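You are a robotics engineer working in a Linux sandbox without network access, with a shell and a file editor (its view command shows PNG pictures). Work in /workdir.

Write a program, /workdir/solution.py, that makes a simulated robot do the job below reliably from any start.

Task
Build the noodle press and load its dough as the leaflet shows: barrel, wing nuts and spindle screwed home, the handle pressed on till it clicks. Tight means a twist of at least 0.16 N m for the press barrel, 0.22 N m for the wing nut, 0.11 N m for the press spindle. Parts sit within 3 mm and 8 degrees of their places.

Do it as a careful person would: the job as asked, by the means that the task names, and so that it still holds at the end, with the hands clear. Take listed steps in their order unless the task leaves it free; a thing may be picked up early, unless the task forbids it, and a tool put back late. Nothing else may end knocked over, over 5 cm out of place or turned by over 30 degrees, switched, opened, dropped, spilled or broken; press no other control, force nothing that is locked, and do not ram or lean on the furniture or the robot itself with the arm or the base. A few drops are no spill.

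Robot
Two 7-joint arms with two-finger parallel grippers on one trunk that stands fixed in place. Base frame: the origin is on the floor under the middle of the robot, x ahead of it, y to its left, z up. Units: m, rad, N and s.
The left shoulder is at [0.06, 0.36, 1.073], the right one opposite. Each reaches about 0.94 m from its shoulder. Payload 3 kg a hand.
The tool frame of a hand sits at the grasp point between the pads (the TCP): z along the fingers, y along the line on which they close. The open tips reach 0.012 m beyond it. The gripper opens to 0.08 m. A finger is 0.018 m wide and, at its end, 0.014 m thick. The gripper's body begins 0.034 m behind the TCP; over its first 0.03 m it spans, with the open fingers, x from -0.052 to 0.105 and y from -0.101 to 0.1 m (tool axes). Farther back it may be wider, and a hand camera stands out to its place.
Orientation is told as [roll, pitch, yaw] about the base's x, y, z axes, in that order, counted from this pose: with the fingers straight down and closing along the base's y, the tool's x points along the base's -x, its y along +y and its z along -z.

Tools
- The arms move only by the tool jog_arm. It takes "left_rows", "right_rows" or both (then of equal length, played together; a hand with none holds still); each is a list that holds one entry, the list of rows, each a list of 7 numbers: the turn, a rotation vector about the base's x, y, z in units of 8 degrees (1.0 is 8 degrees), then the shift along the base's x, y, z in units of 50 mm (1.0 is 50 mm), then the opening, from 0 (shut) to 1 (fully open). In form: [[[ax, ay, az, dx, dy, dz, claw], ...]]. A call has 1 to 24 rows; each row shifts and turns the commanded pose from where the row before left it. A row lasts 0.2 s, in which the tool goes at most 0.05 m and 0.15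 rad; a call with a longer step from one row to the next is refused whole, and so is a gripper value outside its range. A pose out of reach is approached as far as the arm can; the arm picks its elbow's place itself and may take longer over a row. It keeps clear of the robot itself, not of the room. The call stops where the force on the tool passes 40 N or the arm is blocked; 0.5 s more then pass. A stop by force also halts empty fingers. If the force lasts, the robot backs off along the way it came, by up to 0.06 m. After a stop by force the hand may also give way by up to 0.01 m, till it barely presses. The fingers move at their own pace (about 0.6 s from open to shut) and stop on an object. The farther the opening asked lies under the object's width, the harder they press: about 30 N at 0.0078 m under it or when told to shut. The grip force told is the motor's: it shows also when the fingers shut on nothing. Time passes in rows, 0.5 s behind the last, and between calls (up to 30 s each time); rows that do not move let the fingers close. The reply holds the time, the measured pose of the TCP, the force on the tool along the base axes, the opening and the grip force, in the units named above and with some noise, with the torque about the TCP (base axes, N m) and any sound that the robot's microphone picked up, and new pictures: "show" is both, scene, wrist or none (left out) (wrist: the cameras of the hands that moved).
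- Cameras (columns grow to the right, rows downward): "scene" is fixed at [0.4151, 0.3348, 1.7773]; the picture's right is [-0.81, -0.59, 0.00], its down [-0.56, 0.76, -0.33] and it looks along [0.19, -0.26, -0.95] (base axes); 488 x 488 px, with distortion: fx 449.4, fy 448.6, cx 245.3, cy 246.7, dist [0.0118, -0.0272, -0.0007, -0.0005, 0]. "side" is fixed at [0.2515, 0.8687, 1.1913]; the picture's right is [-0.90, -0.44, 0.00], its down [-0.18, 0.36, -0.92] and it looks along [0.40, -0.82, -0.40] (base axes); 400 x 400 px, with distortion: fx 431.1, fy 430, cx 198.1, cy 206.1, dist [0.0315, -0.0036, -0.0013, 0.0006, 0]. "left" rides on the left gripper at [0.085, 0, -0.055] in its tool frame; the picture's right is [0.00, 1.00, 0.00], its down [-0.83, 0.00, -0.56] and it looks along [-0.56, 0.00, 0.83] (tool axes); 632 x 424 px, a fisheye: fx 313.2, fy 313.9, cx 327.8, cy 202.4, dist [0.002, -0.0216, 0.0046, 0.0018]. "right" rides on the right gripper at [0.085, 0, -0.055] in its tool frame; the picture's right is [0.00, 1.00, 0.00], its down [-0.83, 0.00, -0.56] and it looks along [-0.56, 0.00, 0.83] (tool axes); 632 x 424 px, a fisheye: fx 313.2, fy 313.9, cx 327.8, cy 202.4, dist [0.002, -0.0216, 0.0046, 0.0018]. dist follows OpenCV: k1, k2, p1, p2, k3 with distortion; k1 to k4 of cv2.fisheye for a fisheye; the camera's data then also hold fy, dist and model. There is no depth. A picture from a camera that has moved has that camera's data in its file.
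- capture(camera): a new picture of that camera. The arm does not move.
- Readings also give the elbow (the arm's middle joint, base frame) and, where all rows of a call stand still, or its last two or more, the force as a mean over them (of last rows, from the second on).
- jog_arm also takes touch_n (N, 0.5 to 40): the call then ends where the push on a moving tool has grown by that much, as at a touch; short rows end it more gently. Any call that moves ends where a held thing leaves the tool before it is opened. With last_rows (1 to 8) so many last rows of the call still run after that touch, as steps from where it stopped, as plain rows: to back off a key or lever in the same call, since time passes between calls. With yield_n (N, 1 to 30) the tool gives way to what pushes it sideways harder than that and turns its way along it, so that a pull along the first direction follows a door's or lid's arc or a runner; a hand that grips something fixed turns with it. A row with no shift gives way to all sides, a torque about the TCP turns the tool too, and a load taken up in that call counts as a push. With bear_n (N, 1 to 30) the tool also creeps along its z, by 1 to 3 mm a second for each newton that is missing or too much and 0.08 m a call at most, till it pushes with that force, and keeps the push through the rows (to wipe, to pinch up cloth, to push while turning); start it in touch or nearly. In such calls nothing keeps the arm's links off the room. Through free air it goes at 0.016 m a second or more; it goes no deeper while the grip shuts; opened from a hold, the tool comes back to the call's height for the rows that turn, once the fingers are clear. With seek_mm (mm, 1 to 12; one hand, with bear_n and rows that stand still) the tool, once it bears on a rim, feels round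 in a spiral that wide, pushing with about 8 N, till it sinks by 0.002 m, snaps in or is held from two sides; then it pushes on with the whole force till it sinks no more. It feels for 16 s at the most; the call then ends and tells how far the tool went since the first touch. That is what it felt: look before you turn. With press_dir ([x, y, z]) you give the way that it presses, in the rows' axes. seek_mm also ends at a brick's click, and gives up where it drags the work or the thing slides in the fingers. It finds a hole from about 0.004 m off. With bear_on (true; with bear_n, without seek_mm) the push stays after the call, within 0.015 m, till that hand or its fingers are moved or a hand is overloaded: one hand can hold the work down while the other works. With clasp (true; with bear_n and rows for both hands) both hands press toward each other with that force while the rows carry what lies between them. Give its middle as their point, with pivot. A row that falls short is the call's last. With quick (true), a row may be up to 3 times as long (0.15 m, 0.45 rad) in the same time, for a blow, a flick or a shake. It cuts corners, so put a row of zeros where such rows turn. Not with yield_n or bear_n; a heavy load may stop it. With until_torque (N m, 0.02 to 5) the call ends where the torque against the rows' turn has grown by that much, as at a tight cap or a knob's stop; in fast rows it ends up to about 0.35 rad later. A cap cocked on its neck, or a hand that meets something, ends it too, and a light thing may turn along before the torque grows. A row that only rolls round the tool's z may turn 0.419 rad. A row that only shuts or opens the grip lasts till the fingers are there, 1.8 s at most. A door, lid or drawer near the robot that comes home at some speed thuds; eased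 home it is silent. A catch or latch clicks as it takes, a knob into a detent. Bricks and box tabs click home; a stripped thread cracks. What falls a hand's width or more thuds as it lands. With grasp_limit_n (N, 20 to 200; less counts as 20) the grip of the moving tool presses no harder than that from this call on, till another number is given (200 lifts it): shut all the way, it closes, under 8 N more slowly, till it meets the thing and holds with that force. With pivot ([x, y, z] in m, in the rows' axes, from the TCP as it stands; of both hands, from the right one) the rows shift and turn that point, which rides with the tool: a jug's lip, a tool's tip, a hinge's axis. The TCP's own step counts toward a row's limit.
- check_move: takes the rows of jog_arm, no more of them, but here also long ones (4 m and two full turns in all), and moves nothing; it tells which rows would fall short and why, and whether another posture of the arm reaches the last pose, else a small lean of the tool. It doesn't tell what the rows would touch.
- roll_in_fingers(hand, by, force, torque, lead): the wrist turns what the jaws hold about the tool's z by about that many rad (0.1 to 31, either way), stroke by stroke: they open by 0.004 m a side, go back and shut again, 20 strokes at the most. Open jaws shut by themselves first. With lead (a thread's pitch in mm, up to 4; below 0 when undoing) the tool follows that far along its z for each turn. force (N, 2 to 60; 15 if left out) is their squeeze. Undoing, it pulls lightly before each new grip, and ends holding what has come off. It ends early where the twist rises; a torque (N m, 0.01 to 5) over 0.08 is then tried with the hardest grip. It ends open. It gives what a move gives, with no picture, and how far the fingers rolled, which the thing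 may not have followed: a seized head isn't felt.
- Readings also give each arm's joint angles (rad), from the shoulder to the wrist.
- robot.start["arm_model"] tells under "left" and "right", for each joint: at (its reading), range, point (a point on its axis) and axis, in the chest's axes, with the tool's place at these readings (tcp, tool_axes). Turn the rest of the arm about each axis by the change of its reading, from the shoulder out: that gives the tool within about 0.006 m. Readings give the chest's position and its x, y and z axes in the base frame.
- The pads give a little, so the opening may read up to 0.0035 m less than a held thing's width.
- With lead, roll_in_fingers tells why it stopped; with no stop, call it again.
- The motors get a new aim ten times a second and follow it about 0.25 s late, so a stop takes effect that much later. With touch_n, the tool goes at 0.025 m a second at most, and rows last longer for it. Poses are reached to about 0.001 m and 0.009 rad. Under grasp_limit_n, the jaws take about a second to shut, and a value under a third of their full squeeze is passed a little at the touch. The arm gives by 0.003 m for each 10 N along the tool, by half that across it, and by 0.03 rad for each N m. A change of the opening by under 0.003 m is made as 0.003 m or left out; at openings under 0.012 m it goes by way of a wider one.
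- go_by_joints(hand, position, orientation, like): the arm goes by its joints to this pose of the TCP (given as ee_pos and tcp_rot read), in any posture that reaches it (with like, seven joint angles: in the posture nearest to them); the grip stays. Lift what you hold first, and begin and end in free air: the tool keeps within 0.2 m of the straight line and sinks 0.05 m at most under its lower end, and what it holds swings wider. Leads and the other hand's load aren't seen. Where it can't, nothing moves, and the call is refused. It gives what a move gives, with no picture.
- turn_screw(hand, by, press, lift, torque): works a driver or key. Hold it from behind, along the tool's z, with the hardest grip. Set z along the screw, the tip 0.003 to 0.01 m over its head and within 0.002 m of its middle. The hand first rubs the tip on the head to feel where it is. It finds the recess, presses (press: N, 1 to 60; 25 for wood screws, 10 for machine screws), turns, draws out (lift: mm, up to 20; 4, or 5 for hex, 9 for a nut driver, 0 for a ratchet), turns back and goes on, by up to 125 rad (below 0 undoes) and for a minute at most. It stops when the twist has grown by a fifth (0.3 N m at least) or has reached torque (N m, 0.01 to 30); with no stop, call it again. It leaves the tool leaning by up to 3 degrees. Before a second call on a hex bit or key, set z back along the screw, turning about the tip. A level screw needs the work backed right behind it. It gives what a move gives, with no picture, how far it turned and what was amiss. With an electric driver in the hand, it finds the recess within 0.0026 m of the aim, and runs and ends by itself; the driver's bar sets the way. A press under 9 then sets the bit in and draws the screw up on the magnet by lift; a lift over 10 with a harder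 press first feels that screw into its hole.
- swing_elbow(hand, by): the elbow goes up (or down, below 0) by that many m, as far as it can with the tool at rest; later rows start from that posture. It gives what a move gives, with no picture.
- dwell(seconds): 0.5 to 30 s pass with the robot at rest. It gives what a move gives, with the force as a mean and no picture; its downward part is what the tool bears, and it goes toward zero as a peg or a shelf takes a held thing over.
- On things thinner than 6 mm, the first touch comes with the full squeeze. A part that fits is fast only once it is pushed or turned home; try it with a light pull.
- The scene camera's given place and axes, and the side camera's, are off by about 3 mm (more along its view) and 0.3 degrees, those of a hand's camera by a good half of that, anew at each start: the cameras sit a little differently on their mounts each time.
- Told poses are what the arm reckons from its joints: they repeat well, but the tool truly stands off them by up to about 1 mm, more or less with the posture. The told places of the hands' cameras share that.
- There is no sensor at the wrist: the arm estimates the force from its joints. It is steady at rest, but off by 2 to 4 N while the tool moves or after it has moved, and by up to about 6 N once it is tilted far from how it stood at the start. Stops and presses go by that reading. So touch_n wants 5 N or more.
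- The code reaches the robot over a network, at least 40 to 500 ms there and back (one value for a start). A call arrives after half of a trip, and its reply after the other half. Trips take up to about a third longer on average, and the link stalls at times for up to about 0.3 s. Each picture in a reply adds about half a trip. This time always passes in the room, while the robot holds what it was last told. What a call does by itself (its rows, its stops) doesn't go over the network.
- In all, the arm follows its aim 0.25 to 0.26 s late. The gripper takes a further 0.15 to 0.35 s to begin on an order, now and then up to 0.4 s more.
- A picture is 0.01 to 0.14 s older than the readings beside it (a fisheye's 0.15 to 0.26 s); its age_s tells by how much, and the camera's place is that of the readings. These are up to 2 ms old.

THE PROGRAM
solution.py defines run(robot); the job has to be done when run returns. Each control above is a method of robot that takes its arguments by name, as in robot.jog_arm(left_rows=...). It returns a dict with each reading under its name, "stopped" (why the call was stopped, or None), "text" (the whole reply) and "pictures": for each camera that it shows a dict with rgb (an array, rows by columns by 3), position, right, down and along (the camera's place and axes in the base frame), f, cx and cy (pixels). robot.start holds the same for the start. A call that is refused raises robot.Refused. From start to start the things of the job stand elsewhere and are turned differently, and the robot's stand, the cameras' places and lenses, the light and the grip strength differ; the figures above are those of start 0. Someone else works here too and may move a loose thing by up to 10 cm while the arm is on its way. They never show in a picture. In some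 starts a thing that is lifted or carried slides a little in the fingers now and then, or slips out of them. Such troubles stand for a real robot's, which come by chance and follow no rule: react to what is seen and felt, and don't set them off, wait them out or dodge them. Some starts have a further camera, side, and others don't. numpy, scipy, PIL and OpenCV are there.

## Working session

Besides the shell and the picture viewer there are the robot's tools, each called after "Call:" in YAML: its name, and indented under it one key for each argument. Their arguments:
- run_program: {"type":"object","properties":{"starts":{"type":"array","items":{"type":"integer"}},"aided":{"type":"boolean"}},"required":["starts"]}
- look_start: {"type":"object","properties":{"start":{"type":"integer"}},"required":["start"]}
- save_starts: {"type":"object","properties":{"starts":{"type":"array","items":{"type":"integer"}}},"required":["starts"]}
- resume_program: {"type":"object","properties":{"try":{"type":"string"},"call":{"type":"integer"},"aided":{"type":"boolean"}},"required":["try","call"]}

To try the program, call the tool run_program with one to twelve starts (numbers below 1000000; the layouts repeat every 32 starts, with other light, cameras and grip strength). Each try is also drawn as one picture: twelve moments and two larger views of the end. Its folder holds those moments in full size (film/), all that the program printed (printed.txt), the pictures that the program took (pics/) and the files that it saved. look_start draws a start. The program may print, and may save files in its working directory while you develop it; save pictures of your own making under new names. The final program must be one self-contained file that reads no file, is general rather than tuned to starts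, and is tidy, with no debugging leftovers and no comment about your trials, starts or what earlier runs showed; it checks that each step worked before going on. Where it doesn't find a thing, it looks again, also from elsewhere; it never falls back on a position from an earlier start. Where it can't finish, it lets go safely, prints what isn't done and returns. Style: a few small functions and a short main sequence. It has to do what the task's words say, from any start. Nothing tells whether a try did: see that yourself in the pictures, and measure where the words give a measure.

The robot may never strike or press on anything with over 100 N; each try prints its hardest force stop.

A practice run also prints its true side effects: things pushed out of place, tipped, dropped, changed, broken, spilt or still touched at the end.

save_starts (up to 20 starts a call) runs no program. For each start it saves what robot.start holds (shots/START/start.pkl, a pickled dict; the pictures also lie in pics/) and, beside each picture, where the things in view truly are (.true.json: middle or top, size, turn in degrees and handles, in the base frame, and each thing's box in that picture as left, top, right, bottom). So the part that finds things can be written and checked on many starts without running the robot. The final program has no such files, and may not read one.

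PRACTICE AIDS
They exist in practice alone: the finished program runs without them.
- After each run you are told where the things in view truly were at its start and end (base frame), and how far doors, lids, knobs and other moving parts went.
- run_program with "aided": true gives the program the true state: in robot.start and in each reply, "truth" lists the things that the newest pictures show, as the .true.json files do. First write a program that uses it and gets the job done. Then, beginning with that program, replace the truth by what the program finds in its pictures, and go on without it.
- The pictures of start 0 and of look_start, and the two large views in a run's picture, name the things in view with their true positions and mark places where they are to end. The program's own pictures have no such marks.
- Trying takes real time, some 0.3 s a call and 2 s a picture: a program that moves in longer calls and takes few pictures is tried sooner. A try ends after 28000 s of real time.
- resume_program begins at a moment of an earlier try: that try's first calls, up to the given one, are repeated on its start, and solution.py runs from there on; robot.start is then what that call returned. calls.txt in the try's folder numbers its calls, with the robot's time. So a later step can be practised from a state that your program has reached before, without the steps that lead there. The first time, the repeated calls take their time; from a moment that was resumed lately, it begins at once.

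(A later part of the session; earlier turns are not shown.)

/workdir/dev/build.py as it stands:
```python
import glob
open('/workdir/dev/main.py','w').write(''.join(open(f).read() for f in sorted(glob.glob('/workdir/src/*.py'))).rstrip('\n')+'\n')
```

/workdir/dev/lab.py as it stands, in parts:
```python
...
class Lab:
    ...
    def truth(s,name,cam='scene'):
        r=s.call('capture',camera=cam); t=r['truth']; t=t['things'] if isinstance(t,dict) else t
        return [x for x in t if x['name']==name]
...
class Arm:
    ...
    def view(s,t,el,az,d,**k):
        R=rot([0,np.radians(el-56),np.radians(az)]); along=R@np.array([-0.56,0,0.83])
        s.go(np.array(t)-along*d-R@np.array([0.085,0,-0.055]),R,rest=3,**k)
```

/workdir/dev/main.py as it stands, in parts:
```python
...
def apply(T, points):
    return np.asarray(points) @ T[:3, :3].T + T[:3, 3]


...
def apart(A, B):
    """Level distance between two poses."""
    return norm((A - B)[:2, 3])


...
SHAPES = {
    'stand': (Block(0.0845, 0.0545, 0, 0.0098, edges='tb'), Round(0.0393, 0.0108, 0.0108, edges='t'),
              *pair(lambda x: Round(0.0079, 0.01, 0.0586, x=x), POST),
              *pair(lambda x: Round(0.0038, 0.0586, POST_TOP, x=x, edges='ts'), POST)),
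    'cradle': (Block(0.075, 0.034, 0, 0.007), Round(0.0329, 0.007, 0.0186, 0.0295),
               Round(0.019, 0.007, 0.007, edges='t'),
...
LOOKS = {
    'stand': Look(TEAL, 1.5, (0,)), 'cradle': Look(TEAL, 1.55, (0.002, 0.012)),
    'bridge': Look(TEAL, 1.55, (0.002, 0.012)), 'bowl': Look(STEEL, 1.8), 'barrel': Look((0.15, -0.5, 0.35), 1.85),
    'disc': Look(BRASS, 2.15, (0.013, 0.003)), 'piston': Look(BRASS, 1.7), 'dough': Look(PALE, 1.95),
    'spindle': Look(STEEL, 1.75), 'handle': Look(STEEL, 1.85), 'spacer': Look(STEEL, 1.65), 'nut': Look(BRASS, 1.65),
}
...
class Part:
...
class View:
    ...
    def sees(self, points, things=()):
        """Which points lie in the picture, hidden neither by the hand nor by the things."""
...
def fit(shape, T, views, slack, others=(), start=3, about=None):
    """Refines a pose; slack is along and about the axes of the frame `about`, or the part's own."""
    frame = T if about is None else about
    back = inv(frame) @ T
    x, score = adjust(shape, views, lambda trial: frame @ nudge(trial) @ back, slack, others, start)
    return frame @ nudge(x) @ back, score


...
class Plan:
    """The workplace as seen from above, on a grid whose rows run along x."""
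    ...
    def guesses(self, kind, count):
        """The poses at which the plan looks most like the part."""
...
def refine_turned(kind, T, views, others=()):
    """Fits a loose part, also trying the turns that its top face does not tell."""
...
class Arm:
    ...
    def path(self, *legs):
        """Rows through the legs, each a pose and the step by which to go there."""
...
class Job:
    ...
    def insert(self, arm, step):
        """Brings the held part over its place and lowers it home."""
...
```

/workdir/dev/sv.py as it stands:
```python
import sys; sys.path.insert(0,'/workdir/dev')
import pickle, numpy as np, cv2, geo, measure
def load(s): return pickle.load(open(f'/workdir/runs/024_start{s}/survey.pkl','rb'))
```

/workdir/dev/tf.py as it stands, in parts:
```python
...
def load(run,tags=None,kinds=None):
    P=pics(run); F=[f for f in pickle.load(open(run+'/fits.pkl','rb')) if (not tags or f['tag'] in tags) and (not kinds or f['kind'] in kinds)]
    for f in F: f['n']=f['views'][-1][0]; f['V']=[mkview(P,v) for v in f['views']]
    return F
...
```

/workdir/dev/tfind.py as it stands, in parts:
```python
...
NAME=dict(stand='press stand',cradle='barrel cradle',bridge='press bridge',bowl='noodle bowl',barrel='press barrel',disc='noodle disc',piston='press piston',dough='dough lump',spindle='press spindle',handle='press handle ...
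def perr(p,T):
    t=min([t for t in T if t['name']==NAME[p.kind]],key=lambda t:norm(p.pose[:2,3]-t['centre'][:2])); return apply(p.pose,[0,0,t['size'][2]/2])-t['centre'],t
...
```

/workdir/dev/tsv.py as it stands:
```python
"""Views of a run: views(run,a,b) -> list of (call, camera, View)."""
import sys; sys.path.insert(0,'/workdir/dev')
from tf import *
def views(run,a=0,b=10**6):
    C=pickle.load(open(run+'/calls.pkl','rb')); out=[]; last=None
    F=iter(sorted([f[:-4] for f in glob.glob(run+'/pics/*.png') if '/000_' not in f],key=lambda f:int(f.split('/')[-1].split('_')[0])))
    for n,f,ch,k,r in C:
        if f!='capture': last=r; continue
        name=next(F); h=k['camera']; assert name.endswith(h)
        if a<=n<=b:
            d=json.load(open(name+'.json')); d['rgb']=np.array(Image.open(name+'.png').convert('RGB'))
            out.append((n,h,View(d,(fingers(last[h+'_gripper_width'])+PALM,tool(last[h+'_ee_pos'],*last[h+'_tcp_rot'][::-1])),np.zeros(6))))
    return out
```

Call:
run_program:
  starts: [34,4,18,105,22,122,147,149,157,130,119,103]

```text
start 34: the program ran to its end; ended at 54 s after 31 calls; force stops 0; side effects: none; picture: runs/032_start34/film.png
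truly, at the start (base frame, m): press stand middle [0.778, -0.028, 0.832], turned -82.0 degrees; noodle bowl middle [0.781, 0.308, 0.762], turned -84.0 degrees; barrel cradle middle [0.645, 0.281, 0.762], turned 146.0 degrees; noodle disc middle [0.695, 0.135, 0.755], turned -84.0 degrees; press piston middle [0.65, -0.385, 0.758], turned -90.0 degrees; press bridge middle [0.925, 0.333, 0.755], turned 101.0 degrees; dough lump middle [0.65, -0.217, 0.756], turned -90.0 degrees; spacer tube middle [0.845, -0.21, 0.789], turned -90.0 degrees; dough lump middle [0.65, -0.292, 0.756], turned -90.0 degrees; spacer tube middle [0.845, -0.265, 0.789], turned -90.0 degrees; press barrel middle [0.788, 0.173, 0.774], turned -84.0 degrees; wing nut middle [0.74, -0.215, 0.754], turned -90.0 degrees; wing nut middle [0.74, -0.38, 0.754], turned -90.0 degrees; press spindle middle [0.765, -0.305, 0.782], turned -90.0 degrees; press handle middle [0.845, -0.355, 0.753], turned -90.0 degrees; red tray middle [0.745, -0.3, 0.755], turned -90.0 degrees
truly, at the end (base frame, m): press stand middle [0.778, -0.028, 0.832], turned -82.0 degrees; noodle bowl middle [0.781, 0.308, 0.762], turned -84.0 degrees; barrel cradle middle [0.645, 0.281, 0.762], turned 146.0 degrees; noodle disc middle [0.695, 0.135, 0.755], turned -84.0 degrees; press piston middle [0.65, -0.385, 0.758], turned -90.0 degrees; press bridge middle [0.925, 0.333, 0.755], turned 101.0 degrees; dough lump middle [0.65, -0.217, 0.756], turned -90.0 degrees; spacer tube middle [0.845, -0.21, 0.789], turned -90.0 degrees; dough lump middle [0.65, -0.292, 0.756], turned -90.0 degrees; spacer tube middle [0.845, -0.265, 0.789], turned -90.0 degrees; press barrel middle [0.788, 0.173, 0.774], turned -84.0 degrees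; wing nut middle [0.74, -0.215, 0.754], turned -90.0 degrees; wing nut middle [0.74, -0.38, 0.754], turned -90.0 degrees; press spindle middle [0.765, -0.305, 0.782], turned -90.0 degrees; press handle middle [0.845, -0.355, 0.753], turned -90.0 degrees

start 4: the program ran to its end; ended at 45 s after 30 calls; force stops 0; side effects: none; picture: runs/032_start4/film.png
truly, at the start (base frame, m): press stand middle [0.798, -0.041, 0.832], turned -88.0 degrees; noodle bowl middle [0.761, 0.327, 0.762], turned -88.0 degrees; barrel cradle middle [0.623, 0.082, 0.759], turned -61.0 degrees; noodle disc middle [0.663, 0.161, 0.755], turned -88.0 degrees; press piston middle [0.65, -0.385, 0.758], turned -90.0 degrees; press bridge middle [0.878, 0.157, 0.762], turned 57.0 degrees; dough lump middle [0.65, -0.217, 0.756], turned -90.0 degrees; spacer tube middle [0.845, -0.21, 0.789], turned -90.0 degrees; dough lump middle [0.65, -0.292, 0.756], turned -90.0 degrees; spacer tube middle [0.845, -0.265, 0.789], turned -90.0 degrees; press barrel middle [0.759, 0.192, 0.774], turned -88.0 degrees; wing nut middle [0.74, -0.215, 0.754], turned -90.0 degrees; wing nut middle [0.74, -0.38, 0.754], turned -90.0 degrees; press spindle middle [0.765, -0.305, 0.782], turned -90.0 degrees; press handle middle [0.845, -0.355, 0.753], turned -90.0 degrees; blue tray middle [0.745, 0.251, 0.746], turned -88.0 degrees
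truly, at the end (base frame, m): press stand middle [0.798, -0.041, 0.832], turned -88.0 degrees; noodle bowl middle [0.761, 0.327, 0.762], turned -88.0 degrees; barrel cradle middle [0.623, 0.082, 0.759], turned -61.0 degrees; noodle disc middle [0.663, 0.161, 0.755], turned -88.0 degrees; press piston middle [0.65, -0.385, 0.758], turned -90.0 degrees; press bridge middle [0.878, 0.157, 0.762], turned 57.0 degrees; dough lump middle [0.65, -0.217, 0.756], turned -90.0 degrees; spacer tube middle [0.845, -0.21, 0.789], turned -90.0 degrees; dough lump middle [0.65, -0.292, 0.756], turned -90.0 degrees; spacer tube middle [0.845, -0.265, 0.789], turned -90.0 degrees; press barrel middle [0.759, 0.192, 0.774], turned -88.0 degrees; wing nut middle [0.74, -0.215, 0.754], turned -90.0 degrees; wing nut middle [0.74, -0.38, 0.754], turned -90.0 degrees; press spindle middle [0.765, -0.305, 0.782], turned -90.0 degrees; press handle middle [0.845, -0.355, 0.753], turned -90.0 degrees

start 18: the program ran to its end; ended at 39 s after 30 calls; force stops 0; side effects: none; picture: runs/032_start18/film.png
truly, at the start (base frame, m): press stand middle [0.741, 0.051, 0.832], turned -71.0 degrees; noodle bowl middle [0.723, 0.426, 0.762], turned -95.0 degrees; barrel cradle middle [0.592, 0.474, 0.762], turned 66.0 degrees; noodle disc middle [0.605, 0.274, 0.755], turned -95.0 degrees; press piston middle [0.598, -0.283, 0.758], turned -91.0 degrees; press bridge middle [0.866, 0.447, 0.76], turned 176.0 degrees; dough lump middle [0.601, -0.115, 0.756], turned -91.0 degrees; spacer tube middle [0.796, -0.111, 0.789], turned -91.0 degrees; dough lump middle [0.6, -0.19, 0.756], turned -91.0 degrees; spacer tube middle [0.795, -0.166, 0.789], turned -91.0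 degrees; press barrel middle [0.704, 0.292, 0.774], turned -95.0 degrees; wing nut middle [0.691, -0.114, 0.754], turned -91.0 degrees; wing nut middle [0.688, -0.279, 0.754], turned -91.0 degrees; press spindle middle [0.714, -0.205, 0.782], turned -91.0 degrees; press handle middle [0.794, -0.256, 0.753], turned -91.0 degrees; red tray middle [0.694, -0.199, 0.755], turned -91.0 degrees
truly, at the end (base frame, m): press stand middle [0.741, 0.051, 0.832], turned -71.0 degrees; noodle bowl middle [0.723, 0.426, 0.762], turned -95.0 degrees; barrel cradle middle [0.592, 0.474, 0.762], turned 66.0 degrees; noodle disc middle [0.605, 0.274, 0.755], turned -95.0 degrees; press piston middle [0.598, -0.283, 0.758], turned -91.0 degrees; press bridge middle [0.866, 0.447, 0.76], turned 176.0 degrees; dough lump middle [0.601, -0.115, 0.756], turned -91.0 degrees; spacer tube middle [0.796, -0.111, 0.789], turned -91.0 degrees; dough lump middle [0.6, -0.19, 0.756], turned -91.0 degrees; spacer tube middle [0.795, -0.166, 0.789], turned -91.0 degrees; press barrel middle [0.704, 0.292, 0.774], turned -95.0 degrees; wing nut middle [0.691, -0.114, 0.754], turned -91.0 degrees; wing nut middle [0.688, -0.279, 0.754], turned -91.0 degrees; press spindle middle [0.714, -0.205, 0.782], turned -91.0 degrees; press handle middle [0.794, -0.256, 0.753], turned -91.0 degrees; red tray middle [0.694, -0.199, 0.755], turned -91.0 degrees

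start 105: the program ran to its end; ended at 45 s after 32 calls; force stops 0; side effects: none; picture: runs/032_start105/film.png
truly, at the start (base frame, m): press stand middle [0.76, 0.075, 0.832], turned -115.0 degrees; noodle bowl middle [0.722, 0.419, 0.762], turned -92.0 degrees; barrel cradle middle [0.597, 0.408, 0.762], turned -81.0 degrees; noodle disc middle [0.612, 0.26, 0.755], turned -92.0 degrees; press piston middle [0.6, -0.285, 0.758], turned -90.0 degrees; press bridge middle [0.893, 0.419, 0.749], turned 69.0 degrees; dough lump middle [0.6, -0.117, 0.756], turned -90.0 degrees; spacer tube middle [0.795, -0.11, 0.789], turned -90.0 degrees; dough lump middle [0.6, -0.192, 0.756], turned -90.0 degrees; spacer tube middle [0.795, -0.165, 0.789], turned -90.0 degrees; press barrel middle [0.71, 0.284, 0.774], turned -92.0 degrees; wing nut middle [0.69, -0.115, 0.754], turned -90.0 degrees; wing nut middle [0.69, -0.28, 0.754], turned -90.0 degrees; press spindle middle [0.715, -0.205, 0.782], turned -90.0 degrees; press handle middle [0.795, -0.255, 0.753], turned -90.0 degrees; red tray middle [0.695, -0.2, 0.755], turned -90.0 degrees
truly, at the end (base frame, m): press stand middle [0.76, 0.075, 0.832], turned -115.0 degrees; noodle bowl middle [0.722, 0.419, 0.762], turned -92.0 degrees; barrel cradle middle [0.597, 0.408, 0.762], turned -81.0 degrees; noodle disc middle [0.612, 0.26, 0.755], turned -92.0 degrees; press piston middle [0.6, -0.285, 0.758], turned -90.0 degrees; press bridge middle [0.893, 0.419, 0.749], turned 69.0 degrees; dough lump middle [0.6, -0.117, 0.756], turned -90.0 degrees; spacer tube middle [0.795, -0.11, 0.789], turned -90.0 degrees; dough lump middle [0.6, -0.192, 0.756], turned -90.0 degrees; spacer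 tube middle [0.795, -0.165, 0.789], turned -90.0 degrees; press barrel middle [0.71, 0.284, 0.774], turned -92.0 degrees; wing nut middle [0.69, -0.115, 0.754], turned -90.0 degrees; wing nut middle [0.69, -0.28, 0.754], turned -90.0 degrees; press spindle middle [0.715, -0.205, 0.782], turned -90.0 degrees; press handle middle [0.795, -0.255, 0.753], turned -90.0 degrees; red tray middle [0.695, -0.2, 0.755], turned -90.0 degrees

start 22: the program ran to its end; ended at 49 s after 31 calls; force stops 0; side effects: none; picture: runs/032_start22/film.png
truly, at the start (base frame, m): press stand middle [0.667, 0.061, 0.832], turned -81.0 degrees; noodle bowl middle [0.62, 0.413, 0.762], turned -89.0 degrees; barrel cradle middle [0.485, 0.138, 0.749], turned 5.0 degrees; noodle disc middle [0.521, 0.248, 0.755], turned -89.0 degrees; press piston middle [0.504, -0.287, 0.758], turned -90.0 degrees; press bridge middle [0.774, 0.454, 0.758], turned 158.0 degrees; dough lump middle [0.506, -0.119, 0.756], turned -90.0 degrees; spacer tube middle [0.701, -0.113, 0.789], turned -90.0 degrees; dough lump middle [0.505, -0.194, 0.756], turned -90.0 degrees; spacer tube middle [0.7, -0.168, 0.789], turned -90.0 degrees; press barrel middle [0.617, 0.278, 0.774], turned -89.0 degrees; wing nut middle [0.596, -0.117, 0.754], turned -90.0 degrees; wing nut middle [0.594, -0.282, 0.754], turned -90.0 degrees; press spindle middle [0.62, -0.208, 0.782], turned -90.0 degrees; press handle middle [0.7, -0.258, 0.753], turned -90.0 degrees; blue tray middle [0.603, 0.338, 0.746], turned -89.0 degrees
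truly, at the end (base frame, m): press stand middle [0.667, 0.061, 0.832], turned -81.0 degrees; noodle bowl middle [0.62, 0.413, 0.762], turned -89.0 degrees; barrel cradle middle [0.485, 0.138, 0.749], turned 5.0 degrees; noodle disc middle [0.521, 0.248, 0.755], turned -89.0 degrees; press piston middle [0.504, -0.287, 0.758], turned -90.0 degrees; press bridge middle [0.774, 0.454, 0.758], turned 158.0 degrees; dough lump middle [0.506, -0.119, 0.756], turned -90.0 degrees; spacer tube middle [0.701, -0.113, 0.789], turned -90.0 degrees; dough lump middle [0.505, -0.194, 0.756], turned -90.0 degrees; spacer tube middle [0.7, -0.168, 0.789], turned -90.0 degrees; press barrel middle [0.617, 0.278, 0.774], turned -89.0 degrees; wing nut middle [0.596, -0.117, 0.754], turned -90.0 degrees; wing nut middle [0.594, -0.282, 0.754], turned -90.0 degrees; press spindle middle [0.62, -0.208, 0.782], turned -90.0 degrees; press handle middle [0.7, -0.258, 0.753], turned -90.0 degrees; red tray middle [0.6, -0.202, 0.755], turned -90.0 degrees

start 122: the program ran to its end; ended at 38 s after 31 calls; force stops 0; side effects: none; picture: runs/032_start122/film.png
truly, at the start (base frame, m): press stand middle [0.651, 0.06, 0.832], turned -110.0 degrees; noodle bowl middle [0.638, 0.418, 0.762], turned -92.0 degrees; barrel cradle middle [0.533, 0.387, 0.762], turned -92.0 degrees; noodle disc middle [0.528, 0.259, 0.755], turned -92.0 degrees; press piston middle [0.5, -0.285, 0.758], turned -90.0 degrees; press bridge middle [0.78, 0.424, 0.755], turned -92.0 degrees; dough lump middle [0.5, -0.117, 0.756], turned -90.0 degrees; spacer tube middle [0.695, -0.11, 0.789], turned -90.0 degrees; dough lump middle [0.5, -0.192, 0.756], turned -90.0 degrees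; spacer tube middle [0.695, -0.165, 0.789], turned -90.0 degrees; press barrel middle [0.626, 0.283, 0.774], turned -92.0 degrees; wing nut middle [0.59, -0.115, 0.754], turned -90.0 degrees; wing nut middle [0.59, -0.28, 0.754], turned -90.0 degrees; press spindle middle [0.615, -0.205, 0.782], turned -90.0 degrees; press handle middle [0.695, -0.255, 0.753], turned -90.0 degrees; red tray middle [0.595, -0.2, 0.755], turned -90.0 degrees
truly, at the end (base frame, m): press stand middle [0.651, 0.06, 0.832], turned -110.0 degrees; noodle bowl middle [0.638, 0.418, 0.762], turned -92.0 degrees; barrel cradle middle [0.533, 0.387, 0.762], turned -92.0 degrees; noodle disc middle [0.528, 0.259, 0.755], turned -92.0 degrees; press piston middle [0.5, -0.285, 0.758], turned -90.0 degrees; press bridge middle [0.78, 0.424, 0.755], turned -92.0 degrees; dough lump middle [0.5, -0.117, 0.756], turned -90.0 degrees; spacer tube middle [0.695, -0.11, 0.789], turned -90.0 degrees; dough lump middle [0.5, -0.192, 0.756], turned -90.0 degrees; spacer tube middle [0.695, -0.165, 0.789], turned -90.0 degrees; press barrel middle [0.626, 0.283, 0.774], turned -92.0 degrees; wing nut middle [0.59, -0.115, 0.754], turned -90.0 degrees; wing nut middle [0.59, -0.28, 0.754], turned -90.0 degrees; press spindle middle [0.615, -0.205, 0.782], turned -90.0 degrees; press handle middle [0.695, -0.255, 0.753], turned -90.0 degrees; red tray middle [0.595, -0.2, 0.755], turned -90.0 degrees

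start 147: the program ran to its end; ended at 39 s after 30 calls; force stops 0; side effects: none; picture: runs/032_start147/film.png
truly, at the start (base frame, m): press stand middle [0.684, 0.06, 0.832], turned -97.0 degrees; noodle bowl middle [0.608, 0.412, 0.762], turned -87.0 degrees; barrel cradle middle [0.532, 0.078, 0.749], turned 96.0 degrees; noodle disc middle [0.515, 0.243, 0.755], turned -87.0 degrees; press piston middle [0.5, -0.285, 0.758], turned -90.0 degrees; press bridge middle [0.752, 0.272, 0.76], turned 80.0 degrees; dough lump middle [0.5, -0.117, 0.756], turned -90.0 degrees; spacer tube middle [0.695, -0.11, 0.789], turned -90.0 degrees; dough lump middle [0.5, -0.192, 0.756], turned -90.0 degrees; spacer tube middle [0.695, -0.165, 0.789], turned -90.0 degrees; press barrel middle [0.61, 0.277, 0.774], turned -87.0 degrees; wing nut middle [0.59, -0.115, 0.754], turned -90.0 degrees; wing nut middle [0.59, -0.28, 0.754], turned -90.0 degrees; press spindle middle [0.615, -0.205, 0.782], turned -90.0 degrees; press handle middle [0.695, -0.255, 0.753], turned -90.0 degrees; blue tray middle [0.594, 0.336, 0.746], turned -87.0 degrees
truly, at the end (base frame, m): press stand middle [0.684, 0.06, 0.832], turned -97.0 degrees; noodle bowl middle [0.608, 0.412, 0.762], turned -87.0 degrees; barrel cradle middle [0.532, 0.078, 0.749], turned 96.0 degrees; noodle disc middle [0.515, 0.243, 0.755], turned -87.0 degrees; press piston middle [0.5, -0.285, 0.758], turned -90.0 degrees; press bridge middle [0.752, 0.272, 0.76], turned 80.0 degrees; dough lump middle [0.5, -0.117, 0.756], turned -90.0 degrees; spacer tube middle [0.695, -0.11, 0.789], turned -90.0 degrees; dough lump middle [0.5, -0.192, 0.756], turned -90.0 degrees; spacer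 tube middle [0.695, -0.165, 0.789], turned -90.0 degrees; press barrel middle [0.61, 0.277, 0.774], turned -87.0 degrees; wing nut middle [0.59, -0.115, 0.754], turned -90.0 degrees; wing nut middle [0.59, -0.28, 0.754], turned -90.0 degrees; press spindle middle [0.615, -0.205, 0.782], turned -90.0 degrees; press handle middle [0.695, -0.255, 0.753], turned -90.0 degrees; red tray middle [0.595, -0.2, 0.755], turned -90.0 degrees

start 149: the program ran to its end; ended at 37 s after 30 calls; force stops 0; side effects: none; picture: runs/032_start149/film.png
truly, at the start (base frame, m): press stand middle [0.526, 0.055, 0.832], turned -80.0 degrees; noodle bowl middle [0.544, 0.407, 0.762], turned -102.0 degrees; barrel cradle middle [0.412, 0.389, 0.762], turned -124.0 degrees; noodle disc middle [0.41, 0.268, 0.755], turned -102.0 degrees; press piston middle [0.4, -0.285, 0.758], turned -90.0 degrees; press bridge middle [0.459, 0.196, 0.755], turned -12.0 degrees; dough lump middle [0.4, -0.117, 0.756], turned -90.0 degrees; spacer tube middle [0.595, -0.11, 0.789], turned -90.0 degrees; dough lump middle [0.4, -0.192, 0.756], turned -90.0 degrees; spacer tube middle [0.595, -0.165, 0.789], turned -90.0 degrees; press barrel middle [0.511, 0.276, 0.774], turned -102.0 degrees; wing nut middle [0.49, -0.115, 0.754], turned -90.0 degrees; wing nut middle [0.49, -0.28, 0.754], turned -90.0 degrees; press spindle middle [0.515, -0.205, 0.782], turned -90.0 degrees; press handle middle [0.595, -0.255, 0.753], turned -90.0 degrees; blue tray middle [0.511, 0.337, 0.746], turned -102.0 degrees
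truly, at the end (base frame, m): press stand middle [0.526, 0.055, 0.832], turned -80.0 degrees; noodle bowl middle [0.544, 0.407, 0.762], turned -102.0 degrees; barrel cradle middle [0.412, 0.389, 0.762], turned -124.0 degrees; noodle disc middle [0.41, 0.268, 0.755], turned -102.0 degrees; press piston middle [0.4, -0.285, 0.758], turned -90.0 degrees; press bridge middle [0.459, 0.196, 0.755], turned -12.0 degrees; dough lump middle [0.4, -0.117, 0.756], turned -90.0 degrees; spacer tube middle [0.595, -0.11, 0.789], turned -90.0 degrees; dough lump middle [0.4, -0.192, 0.756], turned -90.0 degrees; spacer tube middle [0.595, -0.165, 0.789], turned -90.0 degrees; press barrel middle [0.511, 0.276, 0.774], turned -102.0 degrees; wing nut middle [0.49, -0.115, 0.754], turned -90.0 degrees; wing nut middle [0.49, -0.28, 0.754], turned -90.0 degrees; press spindle middle [0.515, -0.205, 0.782], turned -90.0 degrees; press handle middle [0.595, -0.255, 0.753], turned -90.0 degrees; red tray middle [0.495, -0.2, 0.755], turned -90.0 degrees

start 157: the program ran to its end; ended at 38 s after 31 calls; force stops 0; side effects: none; picture: runs/032_start157/film.png
truly, at the start (base frame, m): press stand middle [0.633, 0.069, 0.832], turned -70.0 degrees; noodle bowl middle [0.597, 0.419, 0.762], turned -81.0 degrees; barrel cradle middle [0.501, 0.369, 0.762], turned -81.0 degrees; noodle disc middle [0.52, 0.243, 0.755], turned -81.0 degrees; press piston middle [0.5, -0.285, 0.758], turned -90.0 degrees; press bridge middle [0.734, 0.435, 0.758], turned 93.0 degrees; dough lump middle [0.5, -0.117, 0.756], turned -90.0 degrees; spacer tube middle [0.695, -0.11, 0.789], turned -90.0 degrees; dough lump middle [0.5, -0.192, 0.756], turned -90.0 degrees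; spacer tube middle [0.695, -0.165, 0.789], turned -90.0 degrees; press barrel middle [0.611, 0.285, 0.774], turned -81.0 degrees; wing nut middle [0.59, -0.115, 0.754], turned -90.0 degrees; wing nut middle [0.59, -0.28, 0.754], turned -90.0 degrees; press spindle middle [0.615, -0.205, 0.782], turned -90.0 degrees; press handle middle [0.695, -0.255, 0.753], turned -90.0 degrees; blue tray middle [0.591, 0.342, 0.746], turned -81.0 degrees
truly, at the end (base frame, m): press stand middle [0.633, 0.069, 0.832], turned -70.0 degrees; noodle bowl middle [0.597, 0.419, 0.762], turned -81.0 degrees; barrel cradle middle [0.501, 0.369, 0.762], turned -81.0 degrees; noodle disc middle [0.52, 0.243, 0.755], turned -81.0 degrees; press piston middle [0.5, -0.285, 0.758], turned -90.0 degrees; press bridge middle [0.734, 0.435, 0.758], turned 93.0 degrees; dough lump middle [0.5, -0.117, 0.756], turned -90.0 degrees; spacer tube middle [0.695, -0.11, 0.789], turned -90.0 degrees; dough lump middle [0.5, -0.192, 0.756], turned -90.0 degrees; spacer tube middle [0.695, -0.165, 0.789], turned -90.0 degrees; press barrel middle [0.611, 0.285, 0.774], turned -81.0 degrees; wing nut middle [0.59, -0.115, 0.754], turned -90.0 degrees; wing nut middle [0.59, -0.28, 0.754], turned -90.0 degrees; press spindle middle [0.615, -0.205, 0.782], turned -90.0 degrees; press handle middle [0.695, -0.255, 0.753], turned -90.0 degrees; blue tray middle [0.591, 0.342, 0.746], turned -81.0 degrees

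start 130: the program ran to its end; ended at 45 s after 30 calls; force stops 0; side effects: none; picture: runs/032_start130/film.png
truly, at the start (base frame, m): press stand middle [0.778, -0.028, 0.832], turned -82.0 degrees; noodle bowl middle [0.781, 0.308, 0.762], turned -84.0 degrees; barrel cradle middle [0.645, 0.281, 0.762], turned 146.0 degrees; noodle disc middle [0.695, 0.135, 0.755], turned -84.0 degrees; press piston middle [0.65, -0.385, 0.758], turned -90.0 degrees; press bridge middle [0.925, 0.333, 0.755], turned 101.0 degrees; dough lump middle [0.65, -0.217, 0.756], turned -90.0 degrees; spacer tube middle [0.845, -0.21, 0.789], turned -90.0 degrees; dough lump middle [0.65, -0.292, 0.756], turned -90.0 degrees; spacer tube middle [0.845, -0.265, 0.789], turned -90.0 degrees; press barrel middle [0.788, 0.173, 0.774], turned -84.0 degrees; wing nut middle [0.74, -0.215, 0.754], turned -90.0 degrees; wing nut middle [0.74, -0.38, 0.754], turned -90.0 degrees; press spindle middle [0.765, -0.305, 0.782], turned -90.0 degrees; press handle middle [0.845, -0.355, 0.753], turned -90.0 degrees; blue tray middle [0.77, 0.232, 0.746], turned -84.0 degrees
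truly, at the end (base frame, m): press stand middle [0.778, -0.028, 0.832], turned -82.0 degrees; noodle bowl middle [0.781, 0.308, 0.762], turned -84.0 degrees; barrel cradle middle [0.645, 0.281, 0.762], turned 146.0 degrees; noodle disc middle [0.695, 0.135, 0.755], turned -84.0 degrees; press piston middle [0.65, -0.385, 0.758], turned -90.0 degrees; press bridge middle [0.925, 0.333, 0.755], turned 101.0 degrees; dough lump middle [0.65, -0.217, 0.756], turned -90.0 degrees; spacer tube middle [0.845, -0.21, 0.789], turned -90.0 degrees; dough lump middle [0.65, -0.292, 0.756], turned -90.0 degrees; spacer tube middle [0.845, -0.265, 0.789], turned -90.0 degrees; press barrel middle [0.788, 0.173, 0.774], turned -84.0 degrees; wing nut middle [0.74, -0.215, 0.754], turned -90.0 degrees; wing nut middle [0.74, -0.38, 0.754], turned -90.0 degrees; press spindle middle [0.765, -0.305, 0.782], turned -90.0 degrees; press handle middle [0.845, -0.355, 0.753], turned -90.0 degrees

start 119: the program ran to its end; ended at 39 s after 31 calls; force stops 0; side effects: none; picture: runs/032_start119/film.png
truly, at the start (base frame, m): press stand middle [0.58, 0.08, 0.832], turned -106.0 degrees; noodle bowl middle [0.535, 0.432, 0.762], turned -85.0 degrees; barrel cradle middle [0.393, 0.054, 0.749], turned 50.0 degrees; noodle disc middle [0.447, 0.261, 0.755], turned -85.0 degrees; press piston middle [0.4, -0.285, 0.758], turned -90.0 degrees; press bridge middle [0.626, 0.375, 0.762], turned 96.0 degrees; dough lump middle [0.4, -0.117, 0.756], turned -90.0 degrees; spacer tube middle [0.595, -0.11, 0.789], turned -90.0 degrees; dough lump middle [0.4, -0.192, 0.756], turned -90.0 degrees; spacer tube middle [0.595, -0.165, 0.789], turned -90.0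 degrees; press barrel middle [0.541, 0.297, 0.774], turned -85.0 degrees; wing nut middle [0.49, -0.115, 0.754], turned -90.0 degrees; wing nut middle [0.49, -0.28, 0.754], turned -90.0 degrees; press spindle middle [0.515, -0.205, 0.782], turned -90.0 degrees; press handle middle [0.595, -0.255, 0.753], turned -90.0 degrees; blue tray middle [0.524, 0.356, 0.746], turned -85.0 degrees
truly, at the end (base frame, m): press stand middle [0.58, 0.08, 0.832], turned -106.0 degrees; noodle bowl middle [0.535, 0.432, 0.762], turned -85.0 degrees; barrel cradle middle [0.393, 0.054, 0.749], turned 50.0 degrees; noodle disc middle [0.447, 0.261, 0.755], turned -85.0 degrees; press piston middle [0.4, -0.285, 0.758], turned -90.0 degrees; press bridge middle [0.626, 0.375, 0.762], turned 96.0 degrees; dough lump middle [0.4, -0.117, 0.756], turned -90.0 degrees; spacer tube middle [0.595, -0.11, 0.789], turned -90.0 degrees; dough lump middle [0.4, -0.192, 0.756], turned -90.0 degrees; spacer tube middle [0.595, -0.165, 0.789], turned -90.0 degrees; press barrel middle [0.541, 0.297, 0.774], turned -85.0 degrees; wing nut middle [0.49, -0.115, 0.754], turned -90.0 degrees; wing nut middle [0.49, -0.28, 0.754], turned -90.0 degrees; press spindle middle [0.515, -0.205, 0.782], turned -90.0 degrees; press handle middle [0.595, -0.255, 0.753], turned -90.0 degrees; red tray middle [0.495, -0.2, 0.755], turned -90.0 degrees

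start 103: the program ran to its end; ended at 47 s after 31 calls; force stops 0; side effects: none; picture: runs/032_start103/film.png
truly, at the start (base frame, m): press stand middle [0.559, 0.067, 0.832], turned -75.0 degrees; noodle bowl middle [0.53, 0.425, 0.762], turned -89.0 degrees; barrel cradle middle [0.387, 0.096, 0.749], turned -166.0 degrees; noodle disc middle [0.428, 0.261, 0.755], turned -89.0 degrees; press piston middle [0.412, -0.294, 0.758], turned -87.0 degrees; press bridge middle [0.694, 0.447, 0.757], turned -143.0 degrees; dough lump middle [0.404, -0.126, 0.756], turned -87.0 degrees; spacer tube middle [0.598, -0.11, 0.789], turned -87.0 degrees; dough lump middle [0.407, -0.201, 0.756], turned -87.0 degrees; spacer tube middle [0.601, -0.165, 0.789], turned -87.0 degrees; press barrel middle [0.525, 0.29, 0.774], turned -89.0 degrees; wing nut middle [0.494, -0.12, 0.754], turned -87.0 degrees; wing nut middle [0.501, -0.284, 0.754], turned -87.0 degrees; press spindle middle [0.523, -0.208, 0.782], turned -87.0 degrees; press handle middle [0.605, -0.254, 0.753], turned -87.0 degrees; red tray middle [0.503, -0.204, 0.755], turned -87.0 degrees
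truly, at the end (base frame, m): press stand middle [0.559, 0.067, 0.832], turned -75.0 degrees; noodle bowl middle [0.53, 0.425, 0.762], turned -89.0 degrees; barrel cradle middle [0.387, 0.096, 0.749], turned -166.0 degrees; noodle disc middle [0.428, 0.261, 0.755], turned -89.0 degrees; press piston middle [0.412, -0.294, 0.758], turned -87.0 degrees; press bridge middle [0.694, 0.447, 0.757], turned -143.0 degrees; dough lump middle [0.404, -0.126, 0.756], turned -87.0 degrees; spacer tube middle [0.598, -0.11, 0.789], turned -87.0 degrees; dough lump middle [0.407, -0.201, 0.756], turned -87.0 degrees; spacer tube middle [0.601, -0.165, 0.789], turned -87.0 degrees; press barrel middle [0.525, 0.29, 0.774], turned -89.0 degrees; wing nut middle [0.494, -0.12, 0.754], turned -87.0 degrees; wing nut middle [0.501, -0.284, 0.754], turned -87.0 degrees; press spindle middle [0.523, -0.208, 0.782], turned -87.0 degrees; press handle middle [0.605, -0.254, 0.753], turned -87.0 degrees; red tray middle [0.503, -0.204, 0.755], turned -87.0 degrees
```

```bash
cd /workdir; cat dev/tfind.py | head -30; cat > /tmp/e1.py <<'E'
import sys,time; sys.path.insert(0,'/workdir/dev')
from tsv import *
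from tfind import perr,truth
cv2.setNumThreads(1)
def gain(v):
    g=v.image.mean(2)[20:330,90:540]
    return 24*8/np.percentile(np.hypot(cv2.Sobel(g,-1,1,0),cv2.Sobel(g,-1,0,1)),98)
out=[]
for s in [34,4,18,105,22,122,147,149,157,130,119,103][int(sys.argv[1])::2]:
    V=[v for n,h,v in views('/workdir/runs/032_start%d'%s)]; T=truth(s%32); t=time.time()
    G=np.array([gain(v) for v in V]); print(s,np.round(G,2),flush=True)
    for v,g in zip(V,G): v.image*=np.float32(g)
    P=[Plan(V[a:b]) for a,b in ((0,4),(4,8),(8,11),(11,14))]
    for kind in LOOKS:
        for i,plan in enumerate(P):
            for look,guess in plan.guesses(kind,5):
                if look<.3*LOOKS[kind].good: continue
                top=apply(guess,[[0,0,SHAPES[kind][0].z1]])
                vs=[v for v in sorted(plan.views,key=lambda view: apart(view.pose,guess)) if v.sees(top)[0]]
                if not vs: continue
                R,sc=refine_turned(kind,guess,vs[:2])
                each=[fit(SHAPES[kind],R,[v],(.001,.001,0,0,0,0),start=1)[1] for v in vs[:2]]
                out.append(dict(s=s,kind=kind,plan=i,look=look,sc=sc,each=each,n=len(vs),T=R,moved=apart(R,guess),err=norm(perr(Part(kind,R),T)[0][:2])))
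    print(s,time.time()-t,flush=True)
pickle.dump(out,open('/tmp/e1_%s.pkl'%sys.argv[1],'wb'))
E
(OMP_NUM_THREADS=1 OPENBLAS_NUM_THREADS=1 python3 /tmp/e1.py 0 & OMP_NUM_THREADS=1 OPENBLAS_NUM_THREADS=1 python3 /tmp/e1.py 1; wait)
```

```text
import sys,time; sys.path.insert(0,'/workdir/dev')
import build
from sv import load
from truth import truth
from main import *
import geo,measure
NAME=dict(stand='press stand',cradle='barrel cradle',bridge='press bridge',bowl='noodle bowl',barrel='press barrel',disc='noodle disc',piston='press piston',dough='dough lump',spindle='press spindle',handle='press handle',spacer='spacer tube',nut='wing nut')
def perr(p,T):
    t=min([t for t in T if t['name']==NAME[p.kind]],key=lambda t:norm(p.pose[:2,3]-t['centre'][:2])); return apply(p.pose,[0,0,t['size'][2]/2])-t['centre'],t
if __name__=='__main__':
  ims=[]
  for s in range(int(sys.argv[1]),int(sys.argv[2])):
    t0=time.time(); d=load(s); T=truth(s); V=[View(p,(fingers(w)+PALM,n),np.zeros(6)) for p,n,w in d]
    kinds=['stand']+[st.kind for st in STEPS]
    F=recognise(kinds,[Plan(V[0::2]),Plan(V[1::2])],[],False)
    print(s,round(time.time()-t0,1),len(F),[(p.kind,np.round(perr(p,T)[0]*1000).tolist()) for p in F if norm(perr(p,T)[0])>.005])
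    tb=Table(V,[p for p in F if p.kind=='stand'][0].pose); im=sum(i*w[...,None] for i,w in tb.plan.layers(TABLE))/(1e-3+sum(w for i,w in tb.plan.layers(TABLE)))[...,None]
    im[tb.bare>0]*=[.5,1.2,.5]; ims.append(cv2.resize(im.clip(0,255).astype(np.uint8)[::-1,::-1],(500,280)))
  measure.sheet(ims,'t%s.png'%sys.argv[1],3)
34 [1.26 1.48 1.69 1.92 0.94 1.23 1.6  1.82 1.61 1.64 1.76 0.99 1.61 1.55]
4 [0.72 0.86 1.04 1.05 0.87 1.09 1.43 1.58 1.04 1.14 1.13 0.97 1.82 1.53]
4 55.45632863044739
105 [0.85 1.05 1.34 1.49 0.83 1.01 1.35 1.48 1.07 1.18 1.26 0.95 1.42 1.26]
34 61.83298468589783
18 [0.96 1.2  1.52 1.66 0.88 1.03 1.58 1.48 1.18 1.31 1.39 0.99 1.5  1.41]
105 58.28049969673157
122 [0.81 0.82 1.12 1.26 1.1  1.07 1.24 1.63 0.96 1.03 1.14 0.99 1.17 1.36]
18 56.884451150894165
22 [0.98 0.95 1.29 1.6  0.7  0.81 1.12 1.28 1.03 1.1  1.29 0.75 1.06 1.14]
122 52.65673851966858
149 [0.84 0.95 0.96 1.22 0.74 0.76 0.9  1.14 1.36 1.13 1.06 0.72 0.8  1.09]
22 60.4257447719574
147 [0.9  0.95 1.29 1.64 0.72 0.78 1.05 1.39 1.13 1.14 1.27 0.78 1.01 1.33]
149 57.02660799026489
130 [0.77 0.91 1.1  1.07 0.67 0.9  1.18 1.23 1.04 1.02 1.06 0.75 1.09 1.06]
147 60.922000885009766
157 [1.16 1.23 1.39 1.91 0.83 0.82 1.07 1.28 1.46 1.2  1.64 0.86 1.15 1.13]
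130 64.49759030342102
103 [0.93 1.   1.1  1.41 0.94 0.8  0.85 1.15 1.5  1.26 1.31 0.84 1.   1.37]
157 66.22249412536621
119 [0.7  0.75 0.84 1.09 0.73 0.68 0.87 1.09 1.04 0.81 0.99 0.74 0.8  1.06]
103 68.51397967338562
119 56.72096490859985
```

```bash
cd /workdir; cat > /tmp/e2.py <<'E'
import sys; sys.path.insert(0,'/workdir/dev')
from tsv import *
from tfind import perr,truth,NAME
D=sum([pickle.load(open('/tmp/%s_%d.pkl'%(sys.argv[1],i),'rb')) for i in (0,1)],[])
for rnd in (0,1):
  print('round',rnd)
  for kind in LOOKS:
    tr=[];fa=[];miss=[]
    for s in sorted({d['s'] for d in D}):
        T=truth(s%32); C=[d for d in D if d['s']==s and d['kind']==kind and d['plan']//2==rnd]
        for d in C: d['tot']=(d['look']+d['sc'])/LOOKS[kind].good
        for t in T:
            if t['name']==NAME[kind]:
                c=[d for d in C if norm(d['T'][:2,3]-t['centre'][:2])<.012 and d['moved']<.02]
                if c: tr.append(max(c,key=lambda d:d['tot']))
                else: miss.append(s)
        for d in C:
            near=min(norm(d['T'][:2,3]-t['centre'][:2])-(.07 if any(k in t['name'] for k in('stand',)) else .03 if any(k in t['name'] for k in('bridge','cradle','bowl')) else 0) for t in T if t['name'] in NAME.values())
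            if near>.025 and d['moved']<.02: fa.append(d)
    tr.sort(key=lambda d:d['tot']); fa.sort(key=lambda d:-d['tot'])
    f=lambda d:'%.2f(%d %.2f/%.2f n%d)'%(d['tot'],d['s'],d['look']/LOOKS[kind].good,d['sc'],d['n'])
    print('%-7s med %.2f low'%(kind,np.median([d['tot'] for d in tr])),*map(f,tr[:2]),'miss',miss,'| false',*[f(d)+str(np.round(d['T'][:2,3]*100).astype(int).tolist()) for d in fa[:2]])
E
python3 /tmp/e2.py e1
```

```text
round 0
stand   med 1.00 low 0.85(122 0.44/0.61 n3) 0.91(103 0.53/0.57 n3) miss [] | false 0.53(105 0.31/0.33 n4)[98, -8]
cradle  med 1.01 low 0.91(149 0.50/0.63 n2) 0.96(157 0.57/0.60 n2) miss [] | false 0.57(147 0.33/0.37 n4)[84, -10] 0.57(147 0.32/0.37 n4)[84, -8]
bridge  med 0.86 low 0.70(34 0.42/0.43 n4) 0.74(130 0.41/0.51 n4) miss [] | false 0.69(4 0.33/0.55 n1)[31, -10] 0.65(122 0.33/0.49 n1)[35, -25]
bowl    med 0.94 low 0.86(157 0.68/0.33 n3) 0.89(105 0.61/0.51 n4) miss [] | false 0.63(34 0.43/0.35 n1)[29, -14] 0.63(105 0.41/0.40 n1)[27, 2]
barrel  med 0.96 low 0.93(34 0.62/0.57 n4) 0.93(103 0.66/0.51 n2) miss [] | false 0.52(149 0.33/0.35 n1)[38, -6] 0.51(122 0.36/0.28 n1)[30, -34]
disc    med 0.98 low 0.88(105 0.59/0.62 n3) 0.90(122 0.59/0.66 n2) miss [] | false 0.50(34 0.31/0.42 n4)[80, 15]
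piston  med 0.98 low 0.94(130 0.52/0.72 n3) 0.94(34 0.51/0.74 n3) miss [] | false 0.54(34 0.35/0.32 n1)[25, 0] 0.45(34 0.31/0.24 n1)[25, 46]
dough   med 1.03 low 0.94(122 0.66/0.55 n2) 0.96(103 0.64/0.62 n2) miss [] | false 0.77(34 0.52/0.49 n1)[25, 46] 0.77(103 0.49/0.54 n1)[27, 39]
spindle med 0.99 low 0.85(103 0.63/0.40 n2) 0.94(130 0.64/0.53 n4) miss [] | false 0.95(34 0.71/0.40 n1)[25, -3] 0.93(34 0.72/0.36 n1)[25, 45]
handle  med 1.00 low 0.95(18 0.66/0.55 n4) 0.96(4 0.63/0.62 n4) miss [] | false 0.85(34 0.60/0.46 n1)[25, 0] 0.79(122 0.54/0.46 n1)[30, 38]
spacer  med 1.02 low 0.93(34 0.65/0.47 n4) 0.94(130 0.63/0.52 n4) miss [] | false 0.91(34 0.71/0.33 n1)[25, -5] 0.89(18 0.57/0.53 n1)[29, 29]
nut     med 1.02 low 0.95(103 0.56/0.63 n2) 0.95(105 0.56/0.64 n3) miss [] | false 0.64(105 0.31/0.55 n1)[30, 29] 0.59(34 0.38/0.35 n1)[31, 40]
round 1
stand   med 0.96 low 0.95(130 0.47/0.73 n2) 0.96(34 0.46/0.75 n2) miss [18, 22, 103, 105, 119, 122, 147, 149, 157] | false 0.54(130 0.31/0.34 n2)[104, -15] 0.54(4 0.31/0.34 n2)[106, -16]
cradle  med 0.99 low 0.72(4 0.40/0.50 n3) 0.86(147 0.43/0.67 n3) miss [103, 119] | false 0.61(105 0.33/0.43 n2)[97, -12] 0.60(147 0.30/0.46 n3)[85, -10]
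bridge  med 0.90 low 0.70(149 0.33/0.57 n3) 0.70(34 0.42/0.44 n3) miss [] | false 0.63(103 0.31/0.49 n2)[75, -6] 0.62(103 0.30/0.50 n3)[76, -8]
bowl    med 0.97 low 0.92(147 0.62/0.55 n3) 0.94(105 0.61/0.58 n3) miss [] | false 0.59(34 0.39/0.36 n2)[100, -15] 0.58(105 0.37/0.39 n2)[97, -13]
barrel  med 0.90 low 0.69(34 0.48/0.38 n3) 0.87(4 0.53/0.64 n3) miss [] | false 0.58(105 0.35/0.42 n2)[69, -5] 0.55(22 0.32/0.43 n1)[66, -5]
disc    med 0.95 low 0.85(122 0.57/0.61 n3) 0.89(105 0.57/0.69 n3) miss [] | false
piston  med 0.93 low 0.89(4 0.46/0.72 n3) 0.90(34 0.48/0.70 n3) miss [] | false 0.66(147 0.32/0.58 n1)[109, -2]
dough   med 1.04 low 0.99(103 0.69/0.57 n3) 1.01(103 0.69/0.61 n3) miss [] | false 0.60(157 0.35/0.47 n1)[111, -11] 0.58(105 0.37/0.40 n1)[108, -6]
spindle med 0.95 low 0.84(103 0.60/0.42 n3) 0.90(130 0.59/0.53 n3) miss [] | false 0.70(105 0.42/0.48 n1)[104, -3] 0.68(157 0.47/0.38 n1)[101, -6]
handle  med 0.97 low 0.90(122 0.66/0.45 n3) 0.92(103 0.63/0.53 n3) miss [] | false 0.68(119 0.42/0.48 n2)[99, -3] 0.68(122 0.39/0.53 n1)[115, -7]
spacer  med 1.00 low 0.89(122 0.63/0.44 n3) 0.90(122 0.65/0.42 n3) miss [] | false 0.76(130 0.45/0.51 n1)[108, -11] 0.76(105 0.47/0.46 n1)[102, -3]
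nut     med 0.99 low 0.87(103 0.51/0.60 n3) 0.89(34 0.46/0.70 n3) miss [] | false 0.73(105 0.39/0.56 n2)[97, -11] 0.72(130 0.31/0.67 n3)[102, -17]
```

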